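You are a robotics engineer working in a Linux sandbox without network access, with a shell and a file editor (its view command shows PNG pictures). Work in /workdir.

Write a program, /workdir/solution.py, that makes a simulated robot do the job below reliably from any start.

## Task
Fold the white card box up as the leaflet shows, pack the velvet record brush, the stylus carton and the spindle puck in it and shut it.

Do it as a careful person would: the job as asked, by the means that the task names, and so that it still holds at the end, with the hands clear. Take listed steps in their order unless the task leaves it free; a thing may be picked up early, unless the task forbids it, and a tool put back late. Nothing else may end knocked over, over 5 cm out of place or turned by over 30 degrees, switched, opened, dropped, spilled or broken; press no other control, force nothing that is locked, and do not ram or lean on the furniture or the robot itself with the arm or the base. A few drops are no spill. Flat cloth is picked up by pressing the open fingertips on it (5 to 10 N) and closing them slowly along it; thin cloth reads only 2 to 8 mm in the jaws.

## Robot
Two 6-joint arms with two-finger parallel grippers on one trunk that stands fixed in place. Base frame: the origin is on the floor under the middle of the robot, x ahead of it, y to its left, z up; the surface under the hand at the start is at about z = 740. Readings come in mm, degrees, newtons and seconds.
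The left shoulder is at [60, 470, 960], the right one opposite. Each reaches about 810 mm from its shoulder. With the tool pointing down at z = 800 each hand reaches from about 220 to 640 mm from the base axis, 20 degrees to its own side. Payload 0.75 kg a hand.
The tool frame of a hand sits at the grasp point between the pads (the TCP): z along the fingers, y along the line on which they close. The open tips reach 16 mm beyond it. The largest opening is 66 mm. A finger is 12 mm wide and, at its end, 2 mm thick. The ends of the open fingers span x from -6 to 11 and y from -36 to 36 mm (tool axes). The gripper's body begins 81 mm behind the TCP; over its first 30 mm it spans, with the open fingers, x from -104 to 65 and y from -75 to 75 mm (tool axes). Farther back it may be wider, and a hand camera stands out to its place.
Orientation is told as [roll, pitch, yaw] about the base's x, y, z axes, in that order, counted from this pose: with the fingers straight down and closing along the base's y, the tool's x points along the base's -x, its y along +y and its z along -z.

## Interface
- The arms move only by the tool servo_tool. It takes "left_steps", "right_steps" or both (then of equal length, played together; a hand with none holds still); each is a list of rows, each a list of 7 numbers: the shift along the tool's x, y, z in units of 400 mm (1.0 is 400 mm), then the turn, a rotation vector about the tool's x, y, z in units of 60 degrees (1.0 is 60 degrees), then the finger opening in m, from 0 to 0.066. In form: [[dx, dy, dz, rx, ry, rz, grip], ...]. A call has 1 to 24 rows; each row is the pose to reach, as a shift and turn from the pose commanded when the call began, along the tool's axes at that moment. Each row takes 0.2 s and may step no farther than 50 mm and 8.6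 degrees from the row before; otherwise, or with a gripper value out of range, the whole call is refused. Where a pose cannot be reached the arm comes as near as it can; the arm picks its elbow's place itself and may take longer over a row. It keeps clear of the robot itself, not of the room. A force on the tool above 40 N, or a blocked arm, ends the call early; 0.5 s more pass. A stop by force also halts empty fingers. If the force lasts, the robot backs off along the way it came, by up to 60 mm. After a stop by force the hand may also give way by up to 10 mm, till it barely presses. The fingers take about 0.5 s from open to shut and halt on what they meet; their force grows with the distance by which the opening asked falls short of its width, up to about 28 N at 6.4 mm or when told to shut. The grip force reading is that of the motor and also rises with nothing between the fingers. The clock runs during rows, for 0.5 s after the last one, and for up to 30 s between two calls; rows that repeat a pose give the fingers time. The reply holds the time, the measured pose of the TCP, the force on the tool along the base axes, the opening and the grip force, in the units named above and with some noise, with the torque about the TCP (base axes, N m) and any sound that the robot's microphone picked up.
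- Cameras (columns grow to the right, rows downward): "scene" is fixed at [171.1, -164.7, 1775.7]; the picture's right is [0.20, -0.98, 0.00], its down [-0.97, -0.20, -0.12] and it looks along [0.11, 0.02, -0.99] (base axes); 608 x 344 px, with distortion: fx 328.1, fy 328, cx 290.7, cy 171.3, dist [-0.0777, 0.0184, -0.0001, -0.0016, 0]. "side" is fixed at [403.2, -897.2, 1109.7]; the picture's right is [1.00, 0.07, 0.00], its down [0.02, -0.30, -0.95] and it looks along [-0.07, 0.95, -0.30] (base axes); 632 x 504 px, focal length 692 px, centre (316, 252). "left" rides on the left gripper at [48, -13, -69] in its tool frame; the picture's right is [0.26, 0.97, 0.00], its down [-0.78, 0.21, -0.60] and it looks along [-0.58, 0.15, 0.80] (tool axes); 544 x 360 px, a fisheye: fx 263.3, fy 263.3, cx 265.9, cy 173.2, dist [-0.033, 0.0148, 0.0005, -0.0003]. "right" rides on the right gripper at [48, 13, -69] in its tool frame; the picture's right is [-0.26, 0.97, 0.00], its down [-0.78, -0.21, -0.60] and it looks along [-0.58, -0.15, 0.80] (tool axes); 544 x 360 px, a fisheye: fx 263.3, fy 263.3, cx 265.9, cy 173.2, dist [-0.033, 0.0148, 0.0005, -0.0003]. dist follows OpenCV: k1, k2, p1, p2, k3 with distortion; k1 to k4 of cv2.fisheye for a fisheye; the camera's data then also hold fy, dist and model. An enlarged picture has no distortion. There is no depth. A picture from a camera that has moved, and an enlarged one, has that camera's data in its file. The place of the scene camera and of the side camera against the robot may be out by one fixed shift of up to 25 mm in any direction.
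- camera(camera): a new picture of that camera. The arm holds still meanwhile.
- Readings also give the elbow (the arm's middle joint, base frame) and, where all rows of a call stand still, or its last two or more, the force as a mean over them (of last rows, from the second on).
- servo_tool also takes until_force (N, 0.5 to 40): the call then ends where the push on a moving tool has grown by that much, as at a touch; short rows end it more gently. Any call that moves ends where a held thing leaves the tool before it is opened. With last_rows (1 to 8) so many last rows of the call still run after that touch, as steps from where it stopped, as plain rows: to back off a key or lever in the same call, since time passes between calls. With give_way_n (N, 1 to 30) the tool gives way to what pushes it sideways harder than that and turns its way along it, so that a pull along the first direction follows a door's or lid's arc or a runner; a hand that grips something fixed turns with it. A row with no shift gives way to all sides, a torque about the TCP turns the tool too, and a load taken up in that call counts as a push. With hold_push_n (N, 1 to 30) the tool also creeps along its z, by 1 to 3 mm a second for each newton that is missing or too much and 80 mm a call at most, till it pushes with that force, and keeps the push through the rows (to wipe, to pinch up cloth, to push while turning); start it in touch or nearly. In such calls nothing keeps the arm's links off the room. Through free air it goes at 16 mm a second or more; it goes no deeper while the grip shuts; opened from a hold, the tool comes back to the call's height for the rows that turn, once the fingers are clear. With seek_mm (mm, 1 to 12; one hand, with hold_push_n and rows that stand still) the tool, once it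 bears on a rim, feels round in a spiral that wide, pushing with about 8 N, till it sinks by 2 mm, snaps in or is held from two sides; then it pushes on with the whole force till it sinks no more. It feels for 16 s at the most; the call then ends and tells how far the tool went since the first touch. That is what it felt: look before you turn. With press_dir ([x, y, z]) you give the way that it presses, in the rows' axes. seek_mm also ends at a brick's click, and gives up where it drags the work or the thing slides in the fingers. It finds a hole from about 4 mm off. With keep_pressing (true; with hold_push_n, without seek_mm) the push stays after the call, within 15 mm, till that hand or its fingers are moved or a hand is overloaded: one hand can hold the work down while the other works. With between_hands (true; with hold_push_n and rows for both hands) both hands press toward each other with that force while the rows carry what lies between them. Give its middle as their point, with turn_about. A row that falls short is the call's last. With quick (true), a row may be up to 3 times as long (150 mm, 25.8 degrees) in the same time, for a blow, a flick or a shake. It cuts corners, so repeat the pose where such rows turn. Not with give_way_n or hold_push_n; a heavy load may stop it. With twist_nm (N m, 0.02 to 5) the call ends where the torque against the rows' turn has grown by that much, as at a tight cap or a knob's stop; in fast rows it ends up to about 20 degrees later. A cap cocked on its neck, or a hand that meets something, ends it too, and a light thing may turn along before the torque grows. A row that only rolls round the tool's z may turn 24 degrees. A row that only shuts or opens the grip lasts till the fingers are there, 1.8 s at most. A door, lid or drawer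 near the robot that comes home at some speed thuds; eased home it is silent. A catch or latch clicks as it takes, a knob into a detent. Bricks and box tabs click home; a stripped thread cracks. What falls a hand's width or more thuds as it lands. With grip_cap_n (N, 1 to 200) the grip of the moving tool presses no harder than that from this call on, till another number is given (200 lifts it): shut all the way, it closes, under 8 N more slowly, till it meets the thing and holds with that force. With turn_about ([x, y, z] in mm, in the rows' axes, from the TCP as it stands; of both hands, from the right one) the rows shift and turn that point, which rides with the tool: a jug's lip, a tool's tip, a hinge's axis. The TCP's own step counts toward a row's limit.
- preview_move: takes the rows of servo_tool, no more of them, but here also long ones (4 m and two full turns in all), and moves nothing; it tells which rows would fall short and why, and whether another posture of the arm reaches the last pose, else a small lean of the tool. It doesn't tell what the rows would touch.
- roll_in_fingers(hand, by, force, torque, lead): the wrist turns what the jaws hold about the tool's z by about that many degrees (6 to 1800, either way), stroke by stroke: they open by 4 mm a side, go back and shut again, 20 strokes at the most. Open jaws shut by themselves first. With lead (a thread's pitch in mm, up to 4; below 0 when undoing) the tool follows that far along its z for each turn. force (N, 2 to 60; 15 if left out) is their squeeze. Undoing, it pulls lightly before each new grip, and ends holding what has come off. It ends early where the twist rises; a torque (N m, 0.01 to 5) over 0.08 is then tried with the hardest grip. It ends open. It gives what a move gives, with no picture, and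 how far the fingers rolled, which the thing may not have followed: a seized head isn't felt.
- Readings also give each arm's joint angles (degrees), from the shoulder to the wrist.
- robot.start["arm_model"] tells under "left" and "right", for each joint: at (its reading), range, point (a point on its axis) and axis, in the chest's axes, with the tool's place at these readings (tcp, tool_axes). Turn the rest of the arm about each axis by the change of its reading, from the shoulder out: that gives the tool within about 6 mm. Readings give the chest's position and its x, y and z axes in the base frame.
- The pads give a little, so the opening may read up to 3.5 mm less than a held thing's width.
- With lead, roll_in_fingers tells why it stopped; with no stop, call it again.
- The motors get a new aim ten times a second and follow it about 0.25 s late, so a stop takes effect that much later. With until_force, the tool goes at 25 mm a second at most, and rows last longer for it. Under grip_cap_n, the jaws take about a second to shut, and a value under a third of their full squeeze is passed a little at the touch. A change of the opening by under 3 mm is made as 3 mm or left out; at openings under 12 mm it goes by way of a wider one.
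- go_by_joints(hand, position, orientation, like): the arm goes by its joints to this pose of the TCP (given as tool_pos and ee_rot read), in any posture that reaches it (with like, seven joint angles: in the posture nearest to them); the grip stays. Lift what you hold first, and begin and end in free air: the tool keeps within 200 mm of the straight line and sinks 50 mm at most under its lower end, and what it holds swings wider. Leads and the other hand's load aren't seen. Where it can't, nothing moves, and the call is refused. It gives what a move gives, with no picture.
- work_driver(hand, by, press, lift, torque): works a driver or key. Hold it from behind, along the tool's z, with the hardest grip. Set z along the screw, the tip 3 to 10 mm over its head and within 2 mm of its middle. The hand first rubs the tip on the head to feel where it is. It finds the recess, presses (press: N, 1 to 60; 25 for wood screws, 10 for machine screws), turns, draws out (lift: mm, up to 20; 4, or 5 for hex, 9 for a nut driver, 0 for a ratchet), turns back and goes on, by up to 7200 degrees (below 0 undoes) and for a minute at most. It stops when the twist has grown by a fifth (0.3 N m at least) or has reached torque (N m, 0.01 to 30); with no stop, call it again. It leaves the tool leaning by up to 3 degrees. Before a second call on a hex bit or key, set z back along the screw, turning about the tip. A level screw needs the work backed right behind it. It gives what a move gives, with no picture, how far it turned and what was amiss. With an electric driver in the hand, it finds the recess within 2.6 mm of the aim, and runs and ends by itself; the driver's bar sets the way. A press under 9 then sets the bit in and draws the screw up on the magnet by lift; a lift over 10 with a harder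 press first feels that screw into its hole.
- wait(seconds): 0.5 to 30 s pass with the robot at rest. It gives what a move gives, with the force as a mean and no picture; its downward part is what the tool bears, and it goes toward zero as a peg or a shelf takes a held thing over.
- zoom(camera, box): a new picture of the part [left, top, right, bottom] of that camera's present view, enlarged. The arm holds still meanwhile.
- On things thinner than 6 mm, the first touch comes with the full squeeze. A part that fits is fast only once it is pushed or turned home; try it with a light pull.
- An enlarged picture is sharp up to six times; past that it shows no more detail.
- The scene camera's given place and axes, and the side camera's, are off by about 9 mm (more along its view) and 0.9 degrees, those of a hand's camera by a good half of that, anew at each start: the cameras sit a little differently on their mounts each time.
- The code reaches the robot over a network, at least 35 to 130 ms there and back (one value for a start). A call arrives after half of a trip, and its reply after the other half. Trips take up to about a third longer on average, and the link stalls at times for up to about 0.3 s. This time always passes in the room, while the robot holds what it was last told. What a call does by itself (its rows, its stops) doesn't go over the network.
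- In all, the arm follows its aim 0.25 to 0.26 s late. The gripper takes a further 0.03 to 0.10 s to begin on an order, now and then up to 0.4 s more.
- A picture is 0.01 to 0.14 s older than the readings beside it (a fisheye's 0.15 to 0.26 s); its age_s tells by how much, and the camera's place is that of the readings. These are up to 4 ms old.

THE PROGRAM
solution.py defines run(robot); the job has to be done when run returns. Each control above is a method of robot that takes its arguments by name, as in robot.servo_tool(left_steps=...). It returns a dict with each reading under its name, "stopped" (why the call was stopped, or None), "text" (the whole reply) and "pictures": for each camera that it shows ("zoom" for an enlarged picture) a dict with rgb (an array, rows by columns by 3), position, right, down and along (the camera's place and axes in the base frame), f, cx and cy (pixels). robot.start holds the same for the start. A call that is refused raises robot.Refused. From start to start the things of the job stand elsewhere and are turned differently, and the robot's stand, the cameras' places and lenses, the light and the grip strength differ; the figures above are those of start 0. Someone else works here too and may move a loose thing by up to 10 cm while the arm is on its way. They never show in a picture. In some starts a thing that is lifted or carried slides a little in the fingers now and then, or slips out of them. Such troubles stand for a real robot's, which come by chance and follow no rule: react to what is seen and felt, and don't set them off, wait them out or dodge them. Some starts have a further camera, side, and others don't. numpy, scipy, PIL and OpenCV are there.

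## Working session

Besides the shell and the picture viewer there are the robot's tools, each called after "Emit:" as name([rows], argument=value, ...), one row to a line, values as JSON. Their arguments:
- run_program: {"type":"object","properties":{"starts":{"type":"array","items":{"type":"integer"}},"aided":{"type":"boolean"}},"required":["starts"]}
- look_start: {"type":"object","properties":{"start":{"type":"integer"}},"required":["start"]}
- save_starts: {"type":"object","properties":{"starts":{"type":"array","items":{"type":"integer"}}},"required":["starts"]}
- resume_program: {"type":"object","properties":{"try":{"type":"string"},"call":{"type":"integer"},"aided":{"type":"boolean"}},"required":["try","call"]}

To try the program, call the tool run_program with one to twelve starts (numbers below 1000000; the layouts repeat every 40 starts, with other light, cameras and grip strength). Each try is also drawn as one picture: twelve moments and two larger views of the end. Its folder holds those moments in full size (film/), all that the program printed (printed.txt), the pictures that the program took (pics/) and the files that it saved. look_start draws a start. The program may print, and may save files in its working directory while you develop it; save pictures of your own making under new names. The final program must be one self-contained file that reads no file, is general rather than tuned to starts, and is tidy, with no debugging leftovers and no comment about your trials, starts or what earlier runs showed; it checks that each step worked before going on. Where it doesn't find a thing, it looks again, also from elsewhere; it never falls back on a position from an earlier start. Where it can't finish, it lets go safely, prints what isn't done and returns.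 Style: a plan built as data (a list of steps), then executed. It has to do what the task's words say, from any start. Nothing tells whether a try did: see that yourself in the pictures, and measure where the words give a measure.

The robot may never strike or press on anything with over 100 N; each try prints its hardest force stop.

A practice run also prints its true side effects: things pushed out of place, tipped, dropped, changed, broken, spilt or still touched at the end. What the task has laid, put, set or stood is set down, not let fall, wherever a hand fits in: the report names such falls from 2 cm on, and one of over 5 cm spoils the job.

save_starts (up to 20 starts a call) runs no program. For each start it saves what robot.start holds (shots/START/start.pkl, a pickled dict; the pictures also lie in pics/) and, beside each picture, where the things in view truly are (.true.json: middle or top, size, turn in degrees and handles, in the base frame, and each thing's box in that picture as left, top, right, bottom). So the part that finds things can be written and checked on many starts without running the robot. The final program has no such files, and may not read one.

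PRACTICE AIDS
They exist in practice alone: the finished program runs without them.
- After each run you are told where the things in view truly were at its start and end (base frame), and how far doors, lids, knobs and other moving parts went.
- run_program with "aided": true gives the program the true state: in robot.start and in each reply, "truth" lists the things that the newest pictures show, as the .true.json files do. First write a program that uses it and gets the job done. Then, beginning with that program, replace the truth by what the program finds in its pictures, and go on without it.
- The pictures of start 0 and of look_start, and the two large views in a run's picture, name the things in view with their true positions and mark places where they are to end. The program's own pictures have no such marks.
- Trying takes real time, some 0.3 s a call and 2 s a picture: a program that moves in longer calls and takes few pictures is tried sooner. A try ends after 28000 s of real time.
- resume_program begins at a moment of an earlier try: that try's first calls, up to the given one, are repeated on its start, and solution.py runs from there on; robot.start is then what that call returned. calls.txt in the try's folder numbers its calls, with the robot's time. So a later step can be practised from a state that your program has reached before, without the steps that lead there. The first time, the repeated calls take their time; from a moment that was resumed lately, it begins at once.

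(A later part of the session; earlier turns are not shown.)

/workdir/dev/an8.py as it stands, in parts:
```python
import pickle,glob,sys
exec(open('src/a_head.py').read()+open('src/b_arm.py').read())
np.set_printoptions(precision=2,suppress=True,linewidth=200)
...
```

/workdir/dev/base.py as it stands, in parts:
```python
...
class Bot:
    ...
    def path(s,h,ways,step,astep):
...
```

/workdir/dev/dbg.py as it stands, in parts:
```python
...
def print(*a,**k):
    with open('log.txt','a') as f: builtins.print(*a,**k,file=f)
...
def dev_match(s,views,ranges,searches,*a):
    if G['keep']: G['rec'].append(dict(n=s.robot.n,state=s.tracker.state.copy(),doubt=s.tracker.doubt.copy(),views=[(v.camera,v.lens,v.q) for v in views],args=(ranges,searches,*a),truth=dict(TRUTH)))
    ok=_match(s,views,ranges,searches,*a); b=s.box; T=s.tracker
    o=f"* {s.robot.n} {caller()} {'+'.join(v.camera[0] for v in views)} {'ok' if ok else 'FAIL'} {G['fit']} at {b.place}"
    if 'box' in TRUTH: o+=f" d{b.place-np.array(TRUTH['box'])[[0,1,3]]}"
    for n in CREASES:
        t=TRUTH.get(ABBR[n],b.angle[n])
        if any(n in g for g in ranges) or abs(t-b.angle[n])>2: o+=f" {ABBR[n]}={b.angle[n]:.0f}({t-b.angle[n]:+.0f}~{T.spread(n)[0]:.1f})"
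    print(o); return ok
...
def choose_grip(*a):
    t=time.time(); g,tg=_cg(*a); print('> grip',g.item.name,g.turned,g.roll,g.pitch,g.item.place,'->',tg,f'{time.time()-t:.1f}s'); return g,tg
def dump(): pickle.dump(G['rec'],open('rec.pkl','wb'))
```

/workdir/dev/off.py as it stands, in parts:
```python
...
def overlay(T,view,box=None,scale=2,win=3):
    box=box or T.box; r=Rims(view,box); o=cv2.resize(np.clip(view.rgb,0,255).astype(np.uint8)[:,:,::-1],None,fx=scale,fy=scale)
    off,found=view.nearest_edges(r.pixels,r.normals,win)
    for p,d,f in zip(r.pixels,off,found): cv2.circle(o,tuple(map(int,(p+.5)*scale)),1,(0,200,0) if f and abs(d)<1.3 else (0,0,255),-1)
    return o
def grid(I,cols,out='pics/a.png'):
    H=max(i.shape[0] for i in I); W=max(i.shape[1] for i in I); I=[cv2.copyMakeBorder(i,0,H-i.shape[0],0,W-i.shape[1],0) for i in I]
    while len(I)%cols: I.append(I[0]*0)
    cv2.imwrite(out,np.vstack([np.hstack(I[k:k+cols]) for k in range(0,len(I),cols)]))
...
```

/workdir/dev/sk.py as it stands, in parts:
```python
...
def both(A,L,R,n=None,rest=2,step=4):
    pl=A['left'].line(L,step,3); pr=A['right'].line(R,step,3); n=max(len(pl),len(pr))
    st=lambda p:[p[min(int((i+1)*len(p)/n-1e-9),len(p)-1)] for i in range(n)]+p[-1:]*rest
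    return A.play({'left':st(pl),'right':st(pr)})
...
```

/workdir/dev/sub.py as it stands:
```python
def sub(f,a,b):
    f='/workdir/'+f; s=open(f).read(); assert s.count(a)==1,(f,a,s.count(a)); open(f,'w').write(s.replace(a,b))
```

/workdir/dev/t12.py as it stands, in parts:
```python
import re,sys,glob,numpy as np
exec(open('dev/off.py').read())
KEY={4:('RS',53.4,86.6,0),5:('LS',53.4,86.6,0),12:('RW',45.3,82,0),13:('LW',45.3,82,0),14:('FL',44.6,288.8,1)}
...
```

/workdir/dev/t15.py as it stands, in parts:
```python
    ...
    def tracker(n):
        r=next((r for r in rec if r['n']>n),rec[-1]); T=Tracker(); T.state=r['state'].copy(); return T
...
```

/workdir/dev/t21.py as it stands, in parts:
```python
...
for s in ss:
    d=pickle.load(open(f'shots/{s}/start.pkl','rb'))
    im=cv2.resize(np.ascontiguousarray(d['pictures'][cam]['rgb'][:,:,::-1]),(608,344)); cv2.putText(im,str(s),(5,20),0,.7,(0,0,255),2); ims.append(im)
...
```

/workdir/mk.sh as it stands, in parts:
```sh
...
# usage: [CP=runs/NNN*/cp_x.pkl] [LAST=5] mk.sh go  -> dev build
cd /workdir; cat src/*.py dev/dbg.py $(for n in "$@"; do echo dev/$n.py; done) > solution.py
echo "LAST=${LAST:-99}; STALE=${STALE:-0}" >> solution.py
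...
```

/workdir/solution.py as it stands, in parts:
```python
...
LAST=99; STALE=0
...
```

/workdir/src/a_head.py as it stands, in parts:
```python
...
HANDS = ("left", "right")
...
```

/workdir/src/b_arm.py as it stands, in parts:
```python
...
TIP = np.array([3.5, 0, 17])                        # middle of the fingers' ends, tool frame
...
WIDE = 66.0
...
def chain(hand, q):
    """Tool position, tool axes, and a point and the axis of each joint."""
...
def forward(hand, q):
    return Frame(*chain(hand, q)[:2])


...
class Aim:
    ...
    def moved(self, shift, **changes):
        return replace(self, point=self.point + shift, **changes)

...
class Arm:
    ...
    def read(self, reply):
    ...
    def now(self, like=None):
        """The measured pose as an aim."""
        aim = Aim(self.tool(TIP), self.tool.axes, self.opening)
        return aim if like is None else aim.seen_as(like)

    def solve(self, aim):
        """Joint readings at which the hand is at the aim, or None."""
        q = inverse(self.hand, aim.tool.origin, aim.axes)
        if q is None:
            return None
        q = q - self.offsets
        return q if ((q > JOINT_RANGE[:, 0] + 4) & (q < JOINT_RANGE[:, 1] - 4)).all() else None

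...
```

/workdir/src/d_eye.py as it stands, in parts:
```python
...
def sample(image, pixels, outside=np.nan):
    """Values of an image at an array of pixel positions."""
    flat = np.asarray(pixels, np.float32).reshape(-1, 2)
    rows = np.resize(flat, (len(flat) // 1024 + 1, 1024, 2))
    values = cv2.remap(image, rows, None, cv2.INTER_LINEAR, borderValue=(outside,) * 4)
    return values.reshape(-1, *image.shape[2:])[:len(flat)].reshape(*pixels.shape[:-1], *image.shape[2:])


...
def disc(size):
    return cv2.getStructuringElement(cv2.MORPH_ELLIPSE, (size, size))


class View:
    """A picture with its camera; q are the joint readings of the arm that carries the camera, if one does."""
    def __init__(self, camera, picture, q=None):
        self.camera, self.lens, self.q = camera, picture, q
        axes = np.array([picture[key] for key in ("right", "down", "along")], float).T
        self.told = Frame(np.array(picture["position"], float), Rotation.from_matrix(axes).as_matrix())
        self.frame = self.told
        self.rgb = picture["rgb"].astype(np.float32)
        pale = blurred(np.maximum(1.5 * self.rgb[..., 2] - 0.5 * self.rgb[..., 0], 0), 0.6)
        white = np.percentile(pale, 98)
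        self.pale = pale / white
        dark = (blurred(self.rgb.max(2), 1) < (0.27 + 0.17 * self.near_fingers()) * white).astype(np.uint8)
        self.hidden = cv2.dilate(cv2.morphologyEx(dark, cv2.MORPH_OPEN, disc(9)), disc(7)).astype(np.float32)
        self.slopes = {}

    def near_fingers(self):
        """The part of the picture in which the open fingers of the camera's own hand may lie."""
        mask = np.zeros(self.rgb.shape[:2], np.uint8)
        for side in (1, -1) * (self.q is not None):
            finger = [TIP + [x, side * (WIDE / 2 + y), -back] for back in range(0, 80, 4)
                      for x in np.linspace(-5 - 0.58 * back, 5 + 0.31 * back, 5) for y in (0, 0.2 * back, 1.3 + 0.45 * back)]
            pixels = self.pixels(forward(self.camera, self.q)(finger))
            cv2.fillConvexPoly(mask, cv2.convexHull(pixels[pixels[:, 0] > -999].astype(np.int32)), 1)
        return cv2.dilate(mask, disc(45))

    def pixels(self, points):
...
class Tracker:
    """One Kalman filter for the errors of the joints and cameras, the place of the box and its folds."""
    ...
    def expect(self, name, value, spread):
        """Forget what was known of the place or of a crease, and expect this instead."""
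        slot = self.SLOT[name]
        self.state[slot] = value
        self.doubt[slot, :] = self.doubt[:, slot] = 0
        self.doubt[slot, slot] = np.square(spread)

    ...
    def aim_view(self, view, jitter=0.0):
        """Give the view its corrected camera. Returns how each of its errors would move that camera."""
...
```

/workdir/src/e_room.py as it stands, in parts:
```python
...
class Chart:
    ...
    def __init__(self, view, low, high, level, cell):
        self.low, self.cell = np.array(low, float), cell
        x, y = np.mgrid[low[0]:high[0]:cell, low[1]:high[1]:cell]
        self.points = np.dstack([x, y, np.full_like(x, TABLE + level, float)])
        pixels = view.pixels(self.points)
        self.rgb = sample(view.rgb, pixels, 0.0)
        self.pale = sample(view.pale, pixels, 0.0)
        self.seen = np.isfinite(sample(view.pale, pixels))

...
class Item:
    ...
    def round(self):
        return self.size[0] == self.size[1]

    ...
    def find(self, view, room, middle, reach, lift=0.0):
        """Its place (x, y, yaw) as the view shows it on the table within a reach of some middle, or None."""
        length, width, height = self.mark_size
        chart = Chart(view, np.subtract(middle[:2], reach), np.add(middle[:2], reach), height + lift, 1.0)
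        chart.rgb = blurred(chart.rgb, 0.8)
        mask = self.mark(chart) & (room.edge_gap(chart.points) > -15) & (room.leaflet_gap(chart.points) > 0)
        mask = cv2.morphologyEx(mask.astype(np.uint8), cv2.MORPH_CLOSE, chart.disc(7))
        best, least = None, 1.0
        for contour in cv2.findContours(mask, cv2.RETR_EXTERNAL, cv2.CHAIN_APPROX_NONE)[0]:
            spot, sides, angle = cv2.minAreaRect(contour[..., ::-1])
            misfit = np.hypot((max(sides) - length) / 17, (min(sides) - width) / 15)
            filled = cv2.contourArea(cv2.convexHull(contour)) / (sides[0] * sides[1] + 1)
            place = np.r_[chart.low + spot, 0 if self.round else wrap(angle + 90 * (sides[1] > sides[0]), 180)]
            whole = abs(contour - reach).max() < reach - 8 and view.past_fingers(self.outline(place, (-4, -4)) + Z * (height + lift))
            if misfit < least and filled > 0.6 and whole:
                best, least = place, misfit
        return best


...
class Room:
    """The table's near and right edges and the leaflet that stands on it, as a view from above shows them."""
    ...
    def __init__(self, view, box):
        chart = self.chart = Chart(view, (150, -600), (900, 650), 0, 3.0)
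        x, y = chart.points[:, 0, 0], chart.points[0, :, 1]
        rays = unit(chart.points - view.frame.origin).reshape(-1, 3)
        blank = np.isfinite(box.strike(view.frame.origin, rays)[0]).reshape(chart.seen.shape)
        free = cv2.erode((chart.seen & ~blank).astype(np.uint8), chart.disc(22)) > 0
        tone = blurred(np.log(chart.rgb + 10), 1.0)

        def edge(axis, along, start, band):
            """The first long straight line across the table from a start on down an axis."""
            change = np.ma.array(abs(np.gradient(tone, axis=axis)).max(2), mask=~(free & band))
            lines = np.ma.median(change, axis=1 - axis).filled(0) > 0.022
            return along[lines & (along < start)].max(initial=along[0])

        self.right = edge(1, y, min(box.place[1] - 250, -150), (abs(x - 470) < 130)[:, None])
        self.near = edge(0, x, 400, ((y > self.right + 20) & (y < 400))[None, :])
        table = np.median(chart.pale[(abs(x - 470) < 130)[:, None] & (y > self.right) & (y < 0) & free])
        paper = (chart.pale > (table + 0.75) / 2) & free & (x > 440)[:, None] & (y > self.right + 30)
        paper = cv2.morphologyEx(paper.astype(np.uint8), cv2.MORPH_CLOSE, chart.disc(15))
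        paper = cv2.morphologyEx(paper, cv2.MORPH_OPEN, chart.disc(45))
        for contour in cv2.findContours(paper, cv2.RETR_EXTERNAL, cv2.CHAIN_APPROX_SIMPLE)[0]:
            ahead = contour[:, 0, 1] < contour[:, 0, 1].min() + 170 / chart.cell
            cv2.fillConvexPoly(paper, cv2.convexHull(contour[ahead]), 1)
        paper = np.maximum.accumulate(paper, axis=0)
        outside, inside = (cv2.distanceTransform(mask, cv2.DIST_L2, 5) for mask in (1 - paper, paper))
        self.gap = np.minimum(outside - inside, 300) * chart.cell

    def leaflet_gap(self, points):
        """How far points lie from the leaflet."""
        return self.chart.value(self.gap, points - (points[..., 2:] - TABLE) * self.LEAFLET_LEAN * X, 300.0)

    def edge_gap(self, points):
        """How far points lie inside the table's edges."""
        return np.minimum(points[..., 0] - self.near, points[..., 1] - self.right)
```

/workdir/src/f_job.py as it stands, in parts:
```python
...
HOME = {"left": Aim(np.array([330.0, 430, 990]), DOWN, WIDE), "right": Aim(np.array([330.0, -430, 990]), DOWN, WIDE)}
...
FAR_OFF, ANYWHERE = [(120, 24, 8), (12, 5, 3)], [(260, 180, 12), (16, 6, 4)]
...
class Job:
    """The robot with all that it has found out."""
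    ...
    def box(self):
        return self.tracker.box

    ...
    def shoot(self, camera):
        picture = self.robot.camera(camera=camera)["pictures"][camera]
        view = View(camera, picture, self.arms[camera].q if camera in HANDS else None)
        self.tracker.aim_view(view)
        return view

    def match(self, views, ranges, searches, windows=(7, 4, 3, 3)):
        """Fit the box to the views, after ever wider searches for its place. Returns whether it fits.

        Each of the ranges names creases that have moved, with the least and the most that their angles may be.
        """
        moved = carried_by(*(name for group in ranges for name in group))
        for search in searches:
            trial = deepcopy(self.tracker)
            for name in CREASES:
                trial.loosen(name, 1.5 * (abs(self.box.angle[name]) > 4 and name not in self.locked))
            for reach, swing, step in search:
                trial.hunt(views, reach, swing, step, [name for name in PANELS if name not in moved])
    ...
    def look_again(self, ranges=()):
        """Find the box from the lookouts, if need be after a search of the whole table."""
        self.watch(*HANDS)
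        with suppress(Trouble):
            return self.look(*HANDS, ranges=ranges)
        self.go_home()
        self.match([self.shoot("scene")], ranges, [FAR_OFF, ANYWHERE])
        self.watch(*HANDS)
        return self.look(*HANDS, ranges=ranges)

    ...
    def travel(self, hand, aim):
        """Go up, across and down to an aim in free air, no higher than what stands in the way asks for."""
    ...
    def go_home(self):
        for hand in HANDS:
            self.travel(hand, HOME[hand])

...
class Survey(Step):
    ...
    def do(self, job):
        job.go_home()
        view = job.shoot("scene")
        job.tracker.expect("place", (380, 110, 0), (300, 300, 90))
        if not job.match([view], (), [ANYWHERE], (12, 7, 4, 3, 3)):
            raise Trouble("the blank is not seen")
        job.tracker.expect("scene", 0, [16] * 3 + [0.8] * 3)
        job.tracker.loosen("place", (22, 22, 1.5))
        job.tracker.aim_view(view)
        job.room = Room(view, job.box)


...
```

```bash
cd /workdir && python3 - <<'E'
import sys; sys.path.insert(0,'dev')
from sub import sub
sub('src/b_arm.py','''    def solve(self, aim):
        """Joint readings''','''    def bodies(self):
        """The corners of convex bodies that enclose the upper arm, the forearm and the hand."""
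        cube = 45 * np.array(list(product((-1, 1), repeat=3)))
        shoulder, elbow, wrist = (joint + cube for joint in chain(self.hand, self.q + self.offsets)[2][1:4])
        return [np.vstack(ends) for ends in ((shoulder, elbow), (elbow, wrist), (wrist, self.now().hull))]

    def solve(self, aim):
        """Joint readings''')
sub('src/d_eye.py','''        self.slopes = {}

    def near_fingers(self):
        """The part of the picture in which the open fingers of the camera's own hand may lie."""
        mask = np.zeros(self.rgb.shape[:2], np.uint8)
        for side in (1, -1) * (self.q is not None):
            finger = [TIP + [x, side * (WIDE / 2 + y), -back] for back in range(0, 80, 4)
                      for x in np.linspace(-5 - 0.58 * back, 5 + 0.31 * back, 5) for y in (0, 0.2 * back, 1.3 + 0.45 * back)]
            pixels = self.pixels(forward(self.camera, self.q)(finger))
            cv2.fillConvexPoly(mask, cv2.convexHull(pixels[pixels[:, 0] > -999].astype(np.int32)), 1)
        return cv2.dilate(mask, disc(45))
''','''        self.behind_arms = np.zeros_like(self.hidden)
        self.slopes = {}

    def silhouette(self, bodies, margin):
        """The part of the picture that some convex bodies, given by their corners, may cover."""
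        mask = np.zeros(self.rgb.shape[:2], np.uint8)
        for pixels in map(self.pixels, bodies):
            if pixels[:, 0].max() > -999:
                cv2.fillConvexPoly(mask, cv2.convexHull(pixels[pixels[:, 0] > -999].astype(np.int32)), 1)
        return cv2.dilate(mask, disc(2 * margin + 1)).astype(np.float32)

    def near_fingers(self):
        """The part of the picture in which the open fingers of the camera's own hand may lie."""
        finger = np.array([(x, WIDE / 2 + y, -back) for back in range(0, 80, 4) for y in (0, 0.2 * back, 1.3 + 0.45 * back)
                           for x in np.linspace(-5 - 0.58 * back, 5 + 0.31 * back, 5)])
        sides = (1, -1) if self.camera in HANDS else ()
        return self.silhouette([forward(self.camera, self.q)(TIP + finger * [1, side, 1]) for side in sides], 22)

    def filled_from(self, another):
        """This view of a fixed camera, with what the arms hide taken from another where that shows it."""
        clear = self.behind_arms + another.behind_arms == 0
        toned = another.rgb * np.median(self.rgb[clear] / (another.rgb[clear] + 0.5), axis=0)
        view = View(self.camera, {**self.lens, "rgb": np.where((self.behind_arms > another.behind_arms)[..., None], toned, self.rgb)})
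        view.frame, view.behind_arms = self.frame, self.behind_arms * another.behind_arms
        return view
''')
sub('src/e_room.py','''        self.seen = np.isfinite(sample(view.pale, pixels))''','''        self.seen = sample(view.behind_arms, pixels, 1.0) == 0''')
sub('src/f_job.py','''        self.tracker.aim_view(view)
        return view

    def match(''','''        self.tracker.aim_view(view)
        if camera not in HANDS:
            view.behind_arms = view.silhouette([body for hand in HANDS for body in self.arms[hand].bodies()], 6)
        return view

    def overview(self):
        """The table as the scene camera shows it. The right arm moves between two pictures, to hide nothing in both."""
        self.travel("left", HOME["left"])
        self.travel("right", HOME["right"].moved([-30, 370, 0]))
        first = self.shoot("scene")
        self.go_home()
        return self.shoot("scene").filled_from(first)

    def match(''')
sub('src/f_job.py','''        job.go_home()
        view = job.shoot("scene")
        job.tracker.expect("place", (380''','''        view = job.overview()
        job.tracker.expect("place", (380''')
sub('src/f_job.py','''        self.go_home()
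        self.match([self.shoot("scene")], ranges, [FAR_OFF, ANYWHERE])''','''        self.match([self.overview()], ranges, [FAR_OFF, ANYWHERE])''')
sub('src/g_items.py','''    job.go_home()
    view = job.shoot("scene")
    if job.match''','''    view = job.overview()
    if job.match''')
E
cat > dev/t22.py <<'E'
# Room census on start pictures (arms masked)
exec(open('dev/off.py').read())
I=[];J=[]
for s in map(int,sys.argv[1].split(',')):
    st=pickle.load(open(f'shots/{s}/start.pkl','rb'))
    class R:
        start=st
        def camera(camera): return st
    job=Job(R); v=job.shoot('scene'); t=time.time()
    job.tracker.expect("place", (380, 110, 0), (300, 300, 90))
    ok=job.match([v], (), [ANYWHERE], (12, 7, 4, 3, 3))
    job.tracker.expect("scene", 0, [16] * 3 + [0.8] * 3); job.tracker.aim_view(v)
    room=Room(v,job.box)
    print(s,ok,job.box.place.round(),'near',room.near,'right',room.right,[None if (p:=it.find(v,room,(440,-170),380)) is None else p.round().tolist() for it in job.items],f'{time.time()-t:.1f}s')
    im=np.clip(room.chart.rgb[:,:,::-1],0,255).astype(np.uint8).copy(); im[~room.chart.seen,0]=160
    im[abs(room.gap)<3.1]=(0,0,255); im[int((room.near-150)/3)]=(0,255,0); im[:,int((room.right+600)/3)]=(0,255,0)
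    im=np.ascontiguousarray(im[::-1,::-1]); cv2.putText(im,str(s),(5,20),0,.7,(0,255,255),2); I.append(im)
grid(I,4)
E
python3 dev/t22.py 9,49,58,89,80,1,14,95,85,0,40,41,81,18,98,54
```

```text
9 True [253.   3.  -1.] near 204.0 right -525.0 [[220.0, -291.0, -67.0], [401.0, -203.0, -76.0], [338.0, -382.0, 0.0]] 9.3s
49 False [380. 110.   0.] near 216.0 right -483.0 [[562.0, -276.0, 86.0], None, [376.0, -333.0, 0.0]] 8.3s
58 True [320. 127.  30.] near 198.0 right -462.0 [[453.0, -190.0, 65.0], [470.0, -92.0, -40.0], [253.0, -162.0, 0.0]] 9.0s
89 True [284.   7.   0.] near 234.0 right -519.0 [None, [436.0, -194.0, -76.0], [375.0, -372.0, 0.0]] 9.4s
80 True [307. -19.   4.] near 210.0 right -600.0 [[519.0, -387.0, -82.0], [425.0, -320.0, 85.0], [241.0, -301.0, 0.0]] 8.5s
1 True [453. 258.  34.] near 231.0 right -351.0 [[433.0, -59.0, 47.0], [576.0, -45.0, -43.0], [410.0, -220.0, 0.0]] 9.0s
14 True [498. 122. -16.] near 300.0 right -465.0 [[614.0, -195.0, -14.0], [361.0, -123.0, 27.0], [408.0, -302.0, 0.0]] 8.6s
95 True [420. 170. -18.] near 288.0 right -600.0 [[611.0, -170.0, -62.0], None, [528.0, -56.0, 0.0]] 8.8s
85 True [408.  58. -21.] near 228.0 right -240.0 [[607.0, -48.0, -57.0], None, [438.0, -208.0, 0.0]] 9.1s
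0 True [304. -10.   3.] near 201.0 right -600.0 [[562.0, -315.0, 83.0], [419.0, -312.0, 86.0], [238.0, -290.0, 0.0]] 8.5s
40 True [296. -26.   4.] near 192.0 right -564.0 [[564.0, -330.0, 84.0], [421.0, -329.0, 86.0], [238.0, -312.0, 0.0]] 8.9s
41 True [460. 246.  33.] near 243.0 right -357.0 [[436.0, -68.0, 48.0], [578.0, -56.0, -43.0], None] 7.5s
81 True [444. 273.  35.] near 231.0 right -600.0 [[428.0, -44.0, 48.0], [569.0, -29.0, -42.0], [405.0, -207.0, 0.0]] 8.9s
18 True [332. 134.  30.] near 210.0 right -600.0 [[465.0, -181.0, 65.0], [483.0, -83.0, -37.0], [266.0, -157.0, 0.0]] 8.7s
98 True [319. 130.  30.] near 183.0 right -600.0 [None, [475.0, -87.0, -38.0], [254.0, -161.0, 0.0]] 8.0s
54 True [476. 115. -17.] near 279.0 right -285.0 [[589.0, -194.0, -13.0], [343.0, -124.0, 27.0], None] 8.8s
```

View /workdir/pics/a.png

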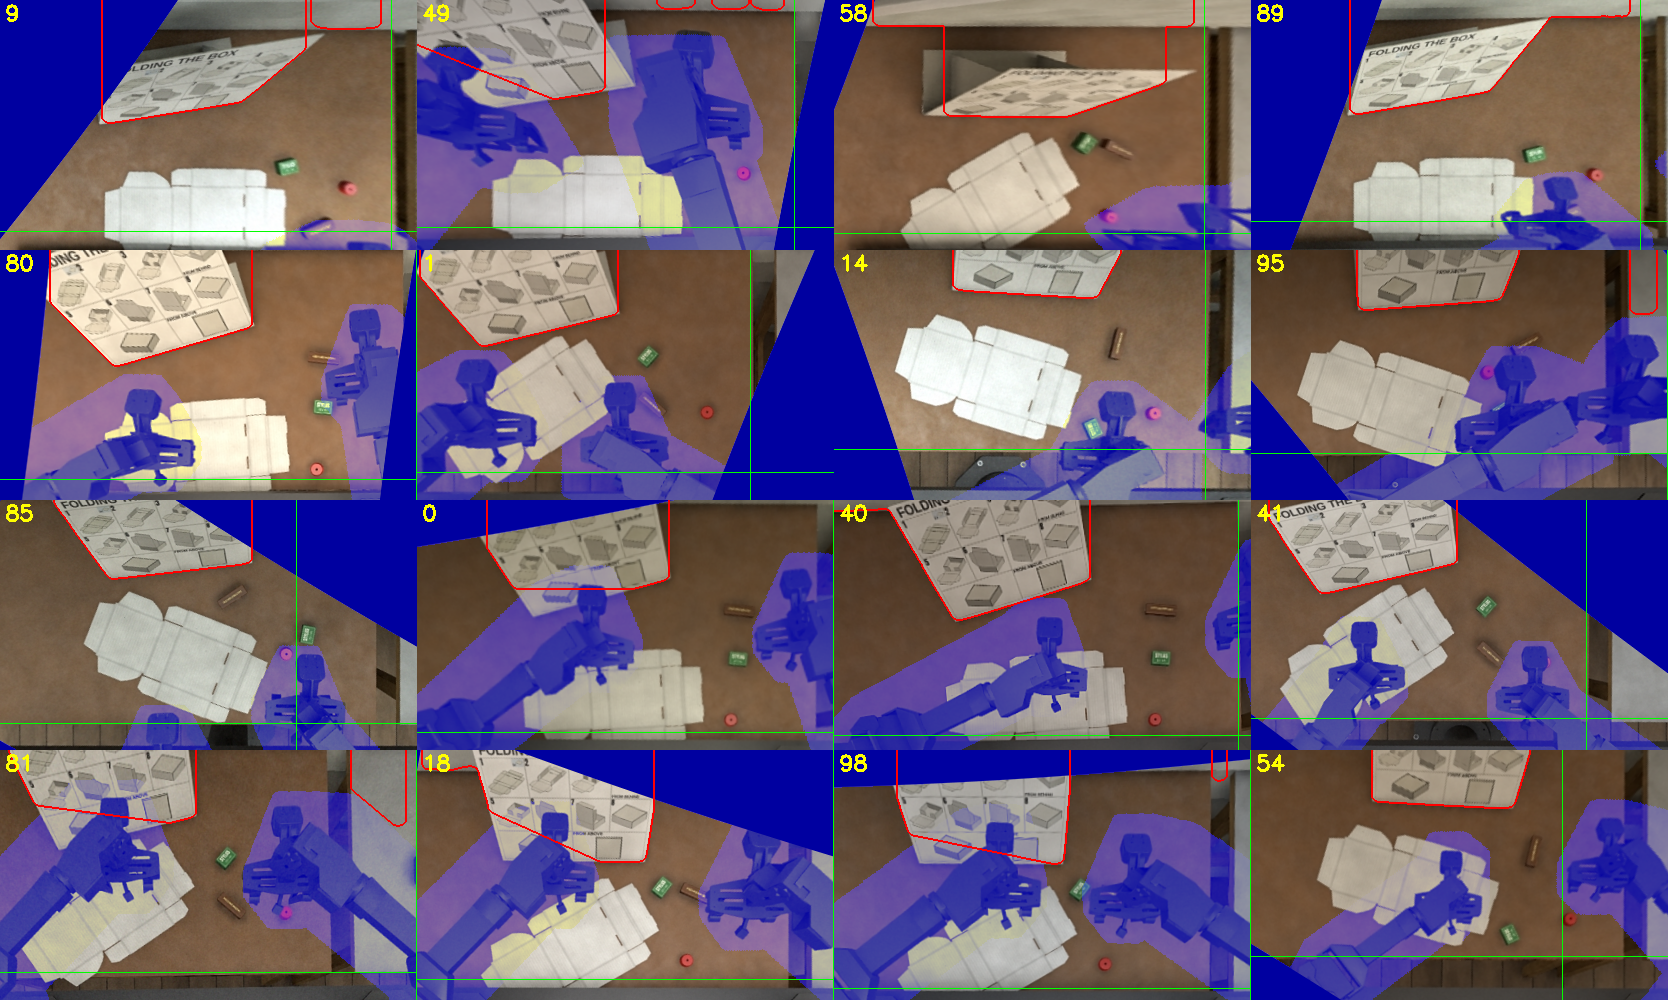

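```bash
cd /workdir && python3 - <<'E'
import sys; sys.path.insert(0,'dev')
from sub import sub
sub('src/f_job.py','''        """The table as the scene camera shows it. The right arm moves between two pictures, to hide nothing in both."""
        self.travel("left", HOME["left"])
        self.travel("right", HOME["right"].moved([-30, 370, 0]))
        first = self.shoot("scene")
        self.go_home()
        return self.shoot("scene").filled_from(first)
''','''        """The table as the scene camera shows it; each arm swings aside for a picture of what it hides."""
        self.go_home()
        view = self.shoot("scene")
        for hand in HANDS:
            self.travel(hand, replace(HOME[hand], point=HOME[hand].point * [0.9, 0.15, 1]))
            view = view.filled_from(self.shoot("scene"))
            self.travel(hand, HOME[hand])
        return view
''')
sub('src/e_room.py','''            """The first long straight line across the table from a start on down an axis."""
            change = np.ma.array(abs(np.gradient(tone, axis=axis)).max(2), mask=~(free & band))
            lines = np.ma.median(change, axis=1 - axis).filled(0) > 0.022
''','''            """The first long straight line across the table from a start on down an axis, or where the view ends."""
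            change = np.ma.array(abs(np.gradient(tone, axis=axis)).max(2), mask=~(free & band))
            lines = (np.ma.median(change, axis=1 - axis).filled(1) > 0.022) | (change.count(1 - axis) < 15)
''')
sub('src/e_room.py','''min(box.place[1] - 250, -150), (abs(x - 470) < 130)[:, None])''','''min(box.place[1] - 250, -150), (abs(x - 480) < 180)[:, None])''')
sub('src/e_room.py','''        mask = self.mark(chart) & (room.edge_gap(chart.points) > -15) & (room.leaflet_gap(chart.points) > 0)
''','''        on_top = room.edge_gap(chart.points + 30 * X) > min(-15, room.edge_gap(np.asarray(middle)) - 60)
        mask = self.mark(chart) & on_top & (room.leaflet_gap(chart.points) > 0)
''')
sub('dev/dbg.py',"views=[(v.camera,v.lens,v.q) for v in views],","views=[(v.camera,v.lens,v.q) for v in views],behind=[v.behind_arms.astype(bool) if v.camera=='scene' else None for v in views],")
E
cat > dev/t23.py <<'E'
exec(open('dev/off.py').read())
_fit=Tracker.fit
def fit(s,*a):
    global LAST; LAST=(s,*_fit(s,*a)); return LAST[1:]
Tracker.fit=fit
I=[]
for s in map(int,sys.argv[1].split(',')):
    st=pickle.load(open(f'shots/{s}/start.pkl','rb'))
    class R:
        start=st
        def camera(camera): return st
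    job=Job(R); v=job.shoot('scene'); t=time.time()
    job.tracker.expect("place", (380, 110, 0), (300, 300, 90))
    ok=job.match([v], (), [ANYWHERE], (12, 7, 4, 3, 3)); T,p,f=LAST
    print(s,ok,T.box.place,f.sum(),len(f)); T.aim_view(v); I.append(overlay(T,v))
grid(I,1 if len(I)<3 else 2)
E
python3 dev/t23.py 49,58; grep -n "box" shots/49/pics/*scene.true.json | head -3; python3 -c "
import json;print([ (t['name'],t.get('centre'),t.get('yaw')) for t in json.load(open('/workdir/shots/49/pics/000_scene.true.json')) if 'centre' in t])" 2>&1 | tail -1
```

```text
49 False [ 288.78  227.3  -176.6 ] 100 292
58 True [319.95 127.36  30.05] 313 319
1:{"time_s": 0.0, "things": [{"name": "white card box", "centre": [270.0, 11.0, 741.0], "size": [173.0, 163.0, 3.0], "yaw": -1.0, "tilt": 0, "foot_top_z": [740.0, 743.0], "box": [253, 132, 324, 189]}, {"name": "velvet record brush", "centre": [241.0, -269.0, 750.0], "size": [90.0, 30.0, 20.0], "yaw": 113.0, "tilt": 0, "foot_top_z": [740.0, 760.0]}, {"name": "white card box inside", "top": [270.0, 13.0, 743.0], "size": [146.0, 126.0], "yaw": -1.0}, {"name": "stylus carton", "centre": [418.0, -182.0, 749.0], "size": [52.0, 38.0, 18.0], "yaw": -77.0, "tilt": 0, "foot_top_z": [740.0, 758.0]}, {"name": "spindle puck", "centre": [356.0, -360.0, 748.0], "size": [38.0, 38.0, 17.0], "yaw": -156.0, "tilt": 0, "foot_top_z": [740.0, 757.0], "box": [344, 277, 362, 294]}, {"name": "white card box right side", "centre": [383.0, 10.0, 741.0], "moves": "turns", "axis": [-0.01, -1.0, 0.0], "pivot": [356.0, 10.0, 741.0], "now": -0.0, "shut_open": [90.0, 0.0], "box": [311, 130, 342, 179]}, {"name": "white card box right back ear", "centre": [384.0, 117.0, 741.0], "handles": [[380.0, 140.0, 741.0]], "moves": "turns", "axis": [1.0, -0.01, 0.0], "pivot":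 [384.0, 88.0, 741.0], "now": 0.0, "shut_open": [90.0, 0.0], "box": [309, 115, 329, 133]}, {"name": "white card box right front ear", "centre": [381.0, -98.0, 741.0], "handles": [[377.0, -120.0, 741.0]], "moves": "turns", "axis": [-1.0, 0.01, 0.0], "pivot": [382.0, -68.0, 741.0], "now": -0.0, "shut_open": [90.0, 0.0], "box": [325, 176, 342, 193]}, {"name": "white card box back wall", "centre": [271.0, 120.0, 741.0], "moves": "turns", "axis": [1.0, -0.01, 0.0], "pivot": [271.0, 93.0, 741.0], "now": -0.0, "shut_open": [90.0, 0.0], "box": [251, 118, 311, 140]}, {"name": "white card box front wall", "centre": [268.0, -97.0, 741.0], "moves": "turns", "axis": [-1.0, 0.01, 0.0], "pivot": [269.0, -70.0, 741.0], "now": -0.0, "shut_open": [90.0, 0.0], "box": [260, 179, 329, 208]}, {"name": "white card box wall top", "centre": [268.0, -127.0, 741.0], "moves": "turns", "axis": [-1.0, 0.01, 0.0], "pivot": [268.0, -123.0, 741.0], "now": -0.0, "shut_open": [90.0, 0.0], "box": [264, 197, 328, 209]}, {"name": "white card box inner wall", "centre": [267.0, -156.0, 741.0], "handles": [[267.0, -174.0, 741.0]], "moves": "turns", "axis": [-1.0, 0.01, 0.0], "pivot": [268.0, -130.0, 741.0], "now": -0.0, "shut_open": [90.0, 0.0], "box": [265, 199, 329, 228]}, {"name": "white card box left side", "centre": [156.0, 13.0, 741.0], "moves": "turns", "axis": [0.01, 1.0, 0.0], "pivot": [183.0, 12.0, 741.0], "now": -0.0, "shut_open": [90.0, 0.0], "box": [250, 141, 260, 188]}, {"name": "white card box right lid wing", "centre": [375.0, 225.0, 741.0], "handles": [[392.0, 237.0, 741.0]], "moves": "turns", "axis": [-0.01, -1.0, 0.0], "pivot": [354.0, 222.0, 741.0], "now": 0.0, "shut_open": [90.0, 0.0], "box": [298, 83, 317, 117]}, {"name": "white card box lid", "centre": [272.0, 223.0, 741.0], "moves": "turns",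 "axis": [1.0, -0.01, 0.0], "pivot": [271.0, 146.0, 741.0], "now": 0.0, "shut_open": [90.0, 0.0], "box": [247, 82, 307, 125]}, {"name": "white card box left back ear", "centre": [158.0, 120.0, 741.0], "handles": [[169.0, 143.0, 741.0]], "moves": "turns", "axis": [1.0, -0.01, 0.0], "pivot": [157.0, 91.0, 741.0], "now": 0.0, "shut_open": [90.0, 0.0]}]}
[]
```

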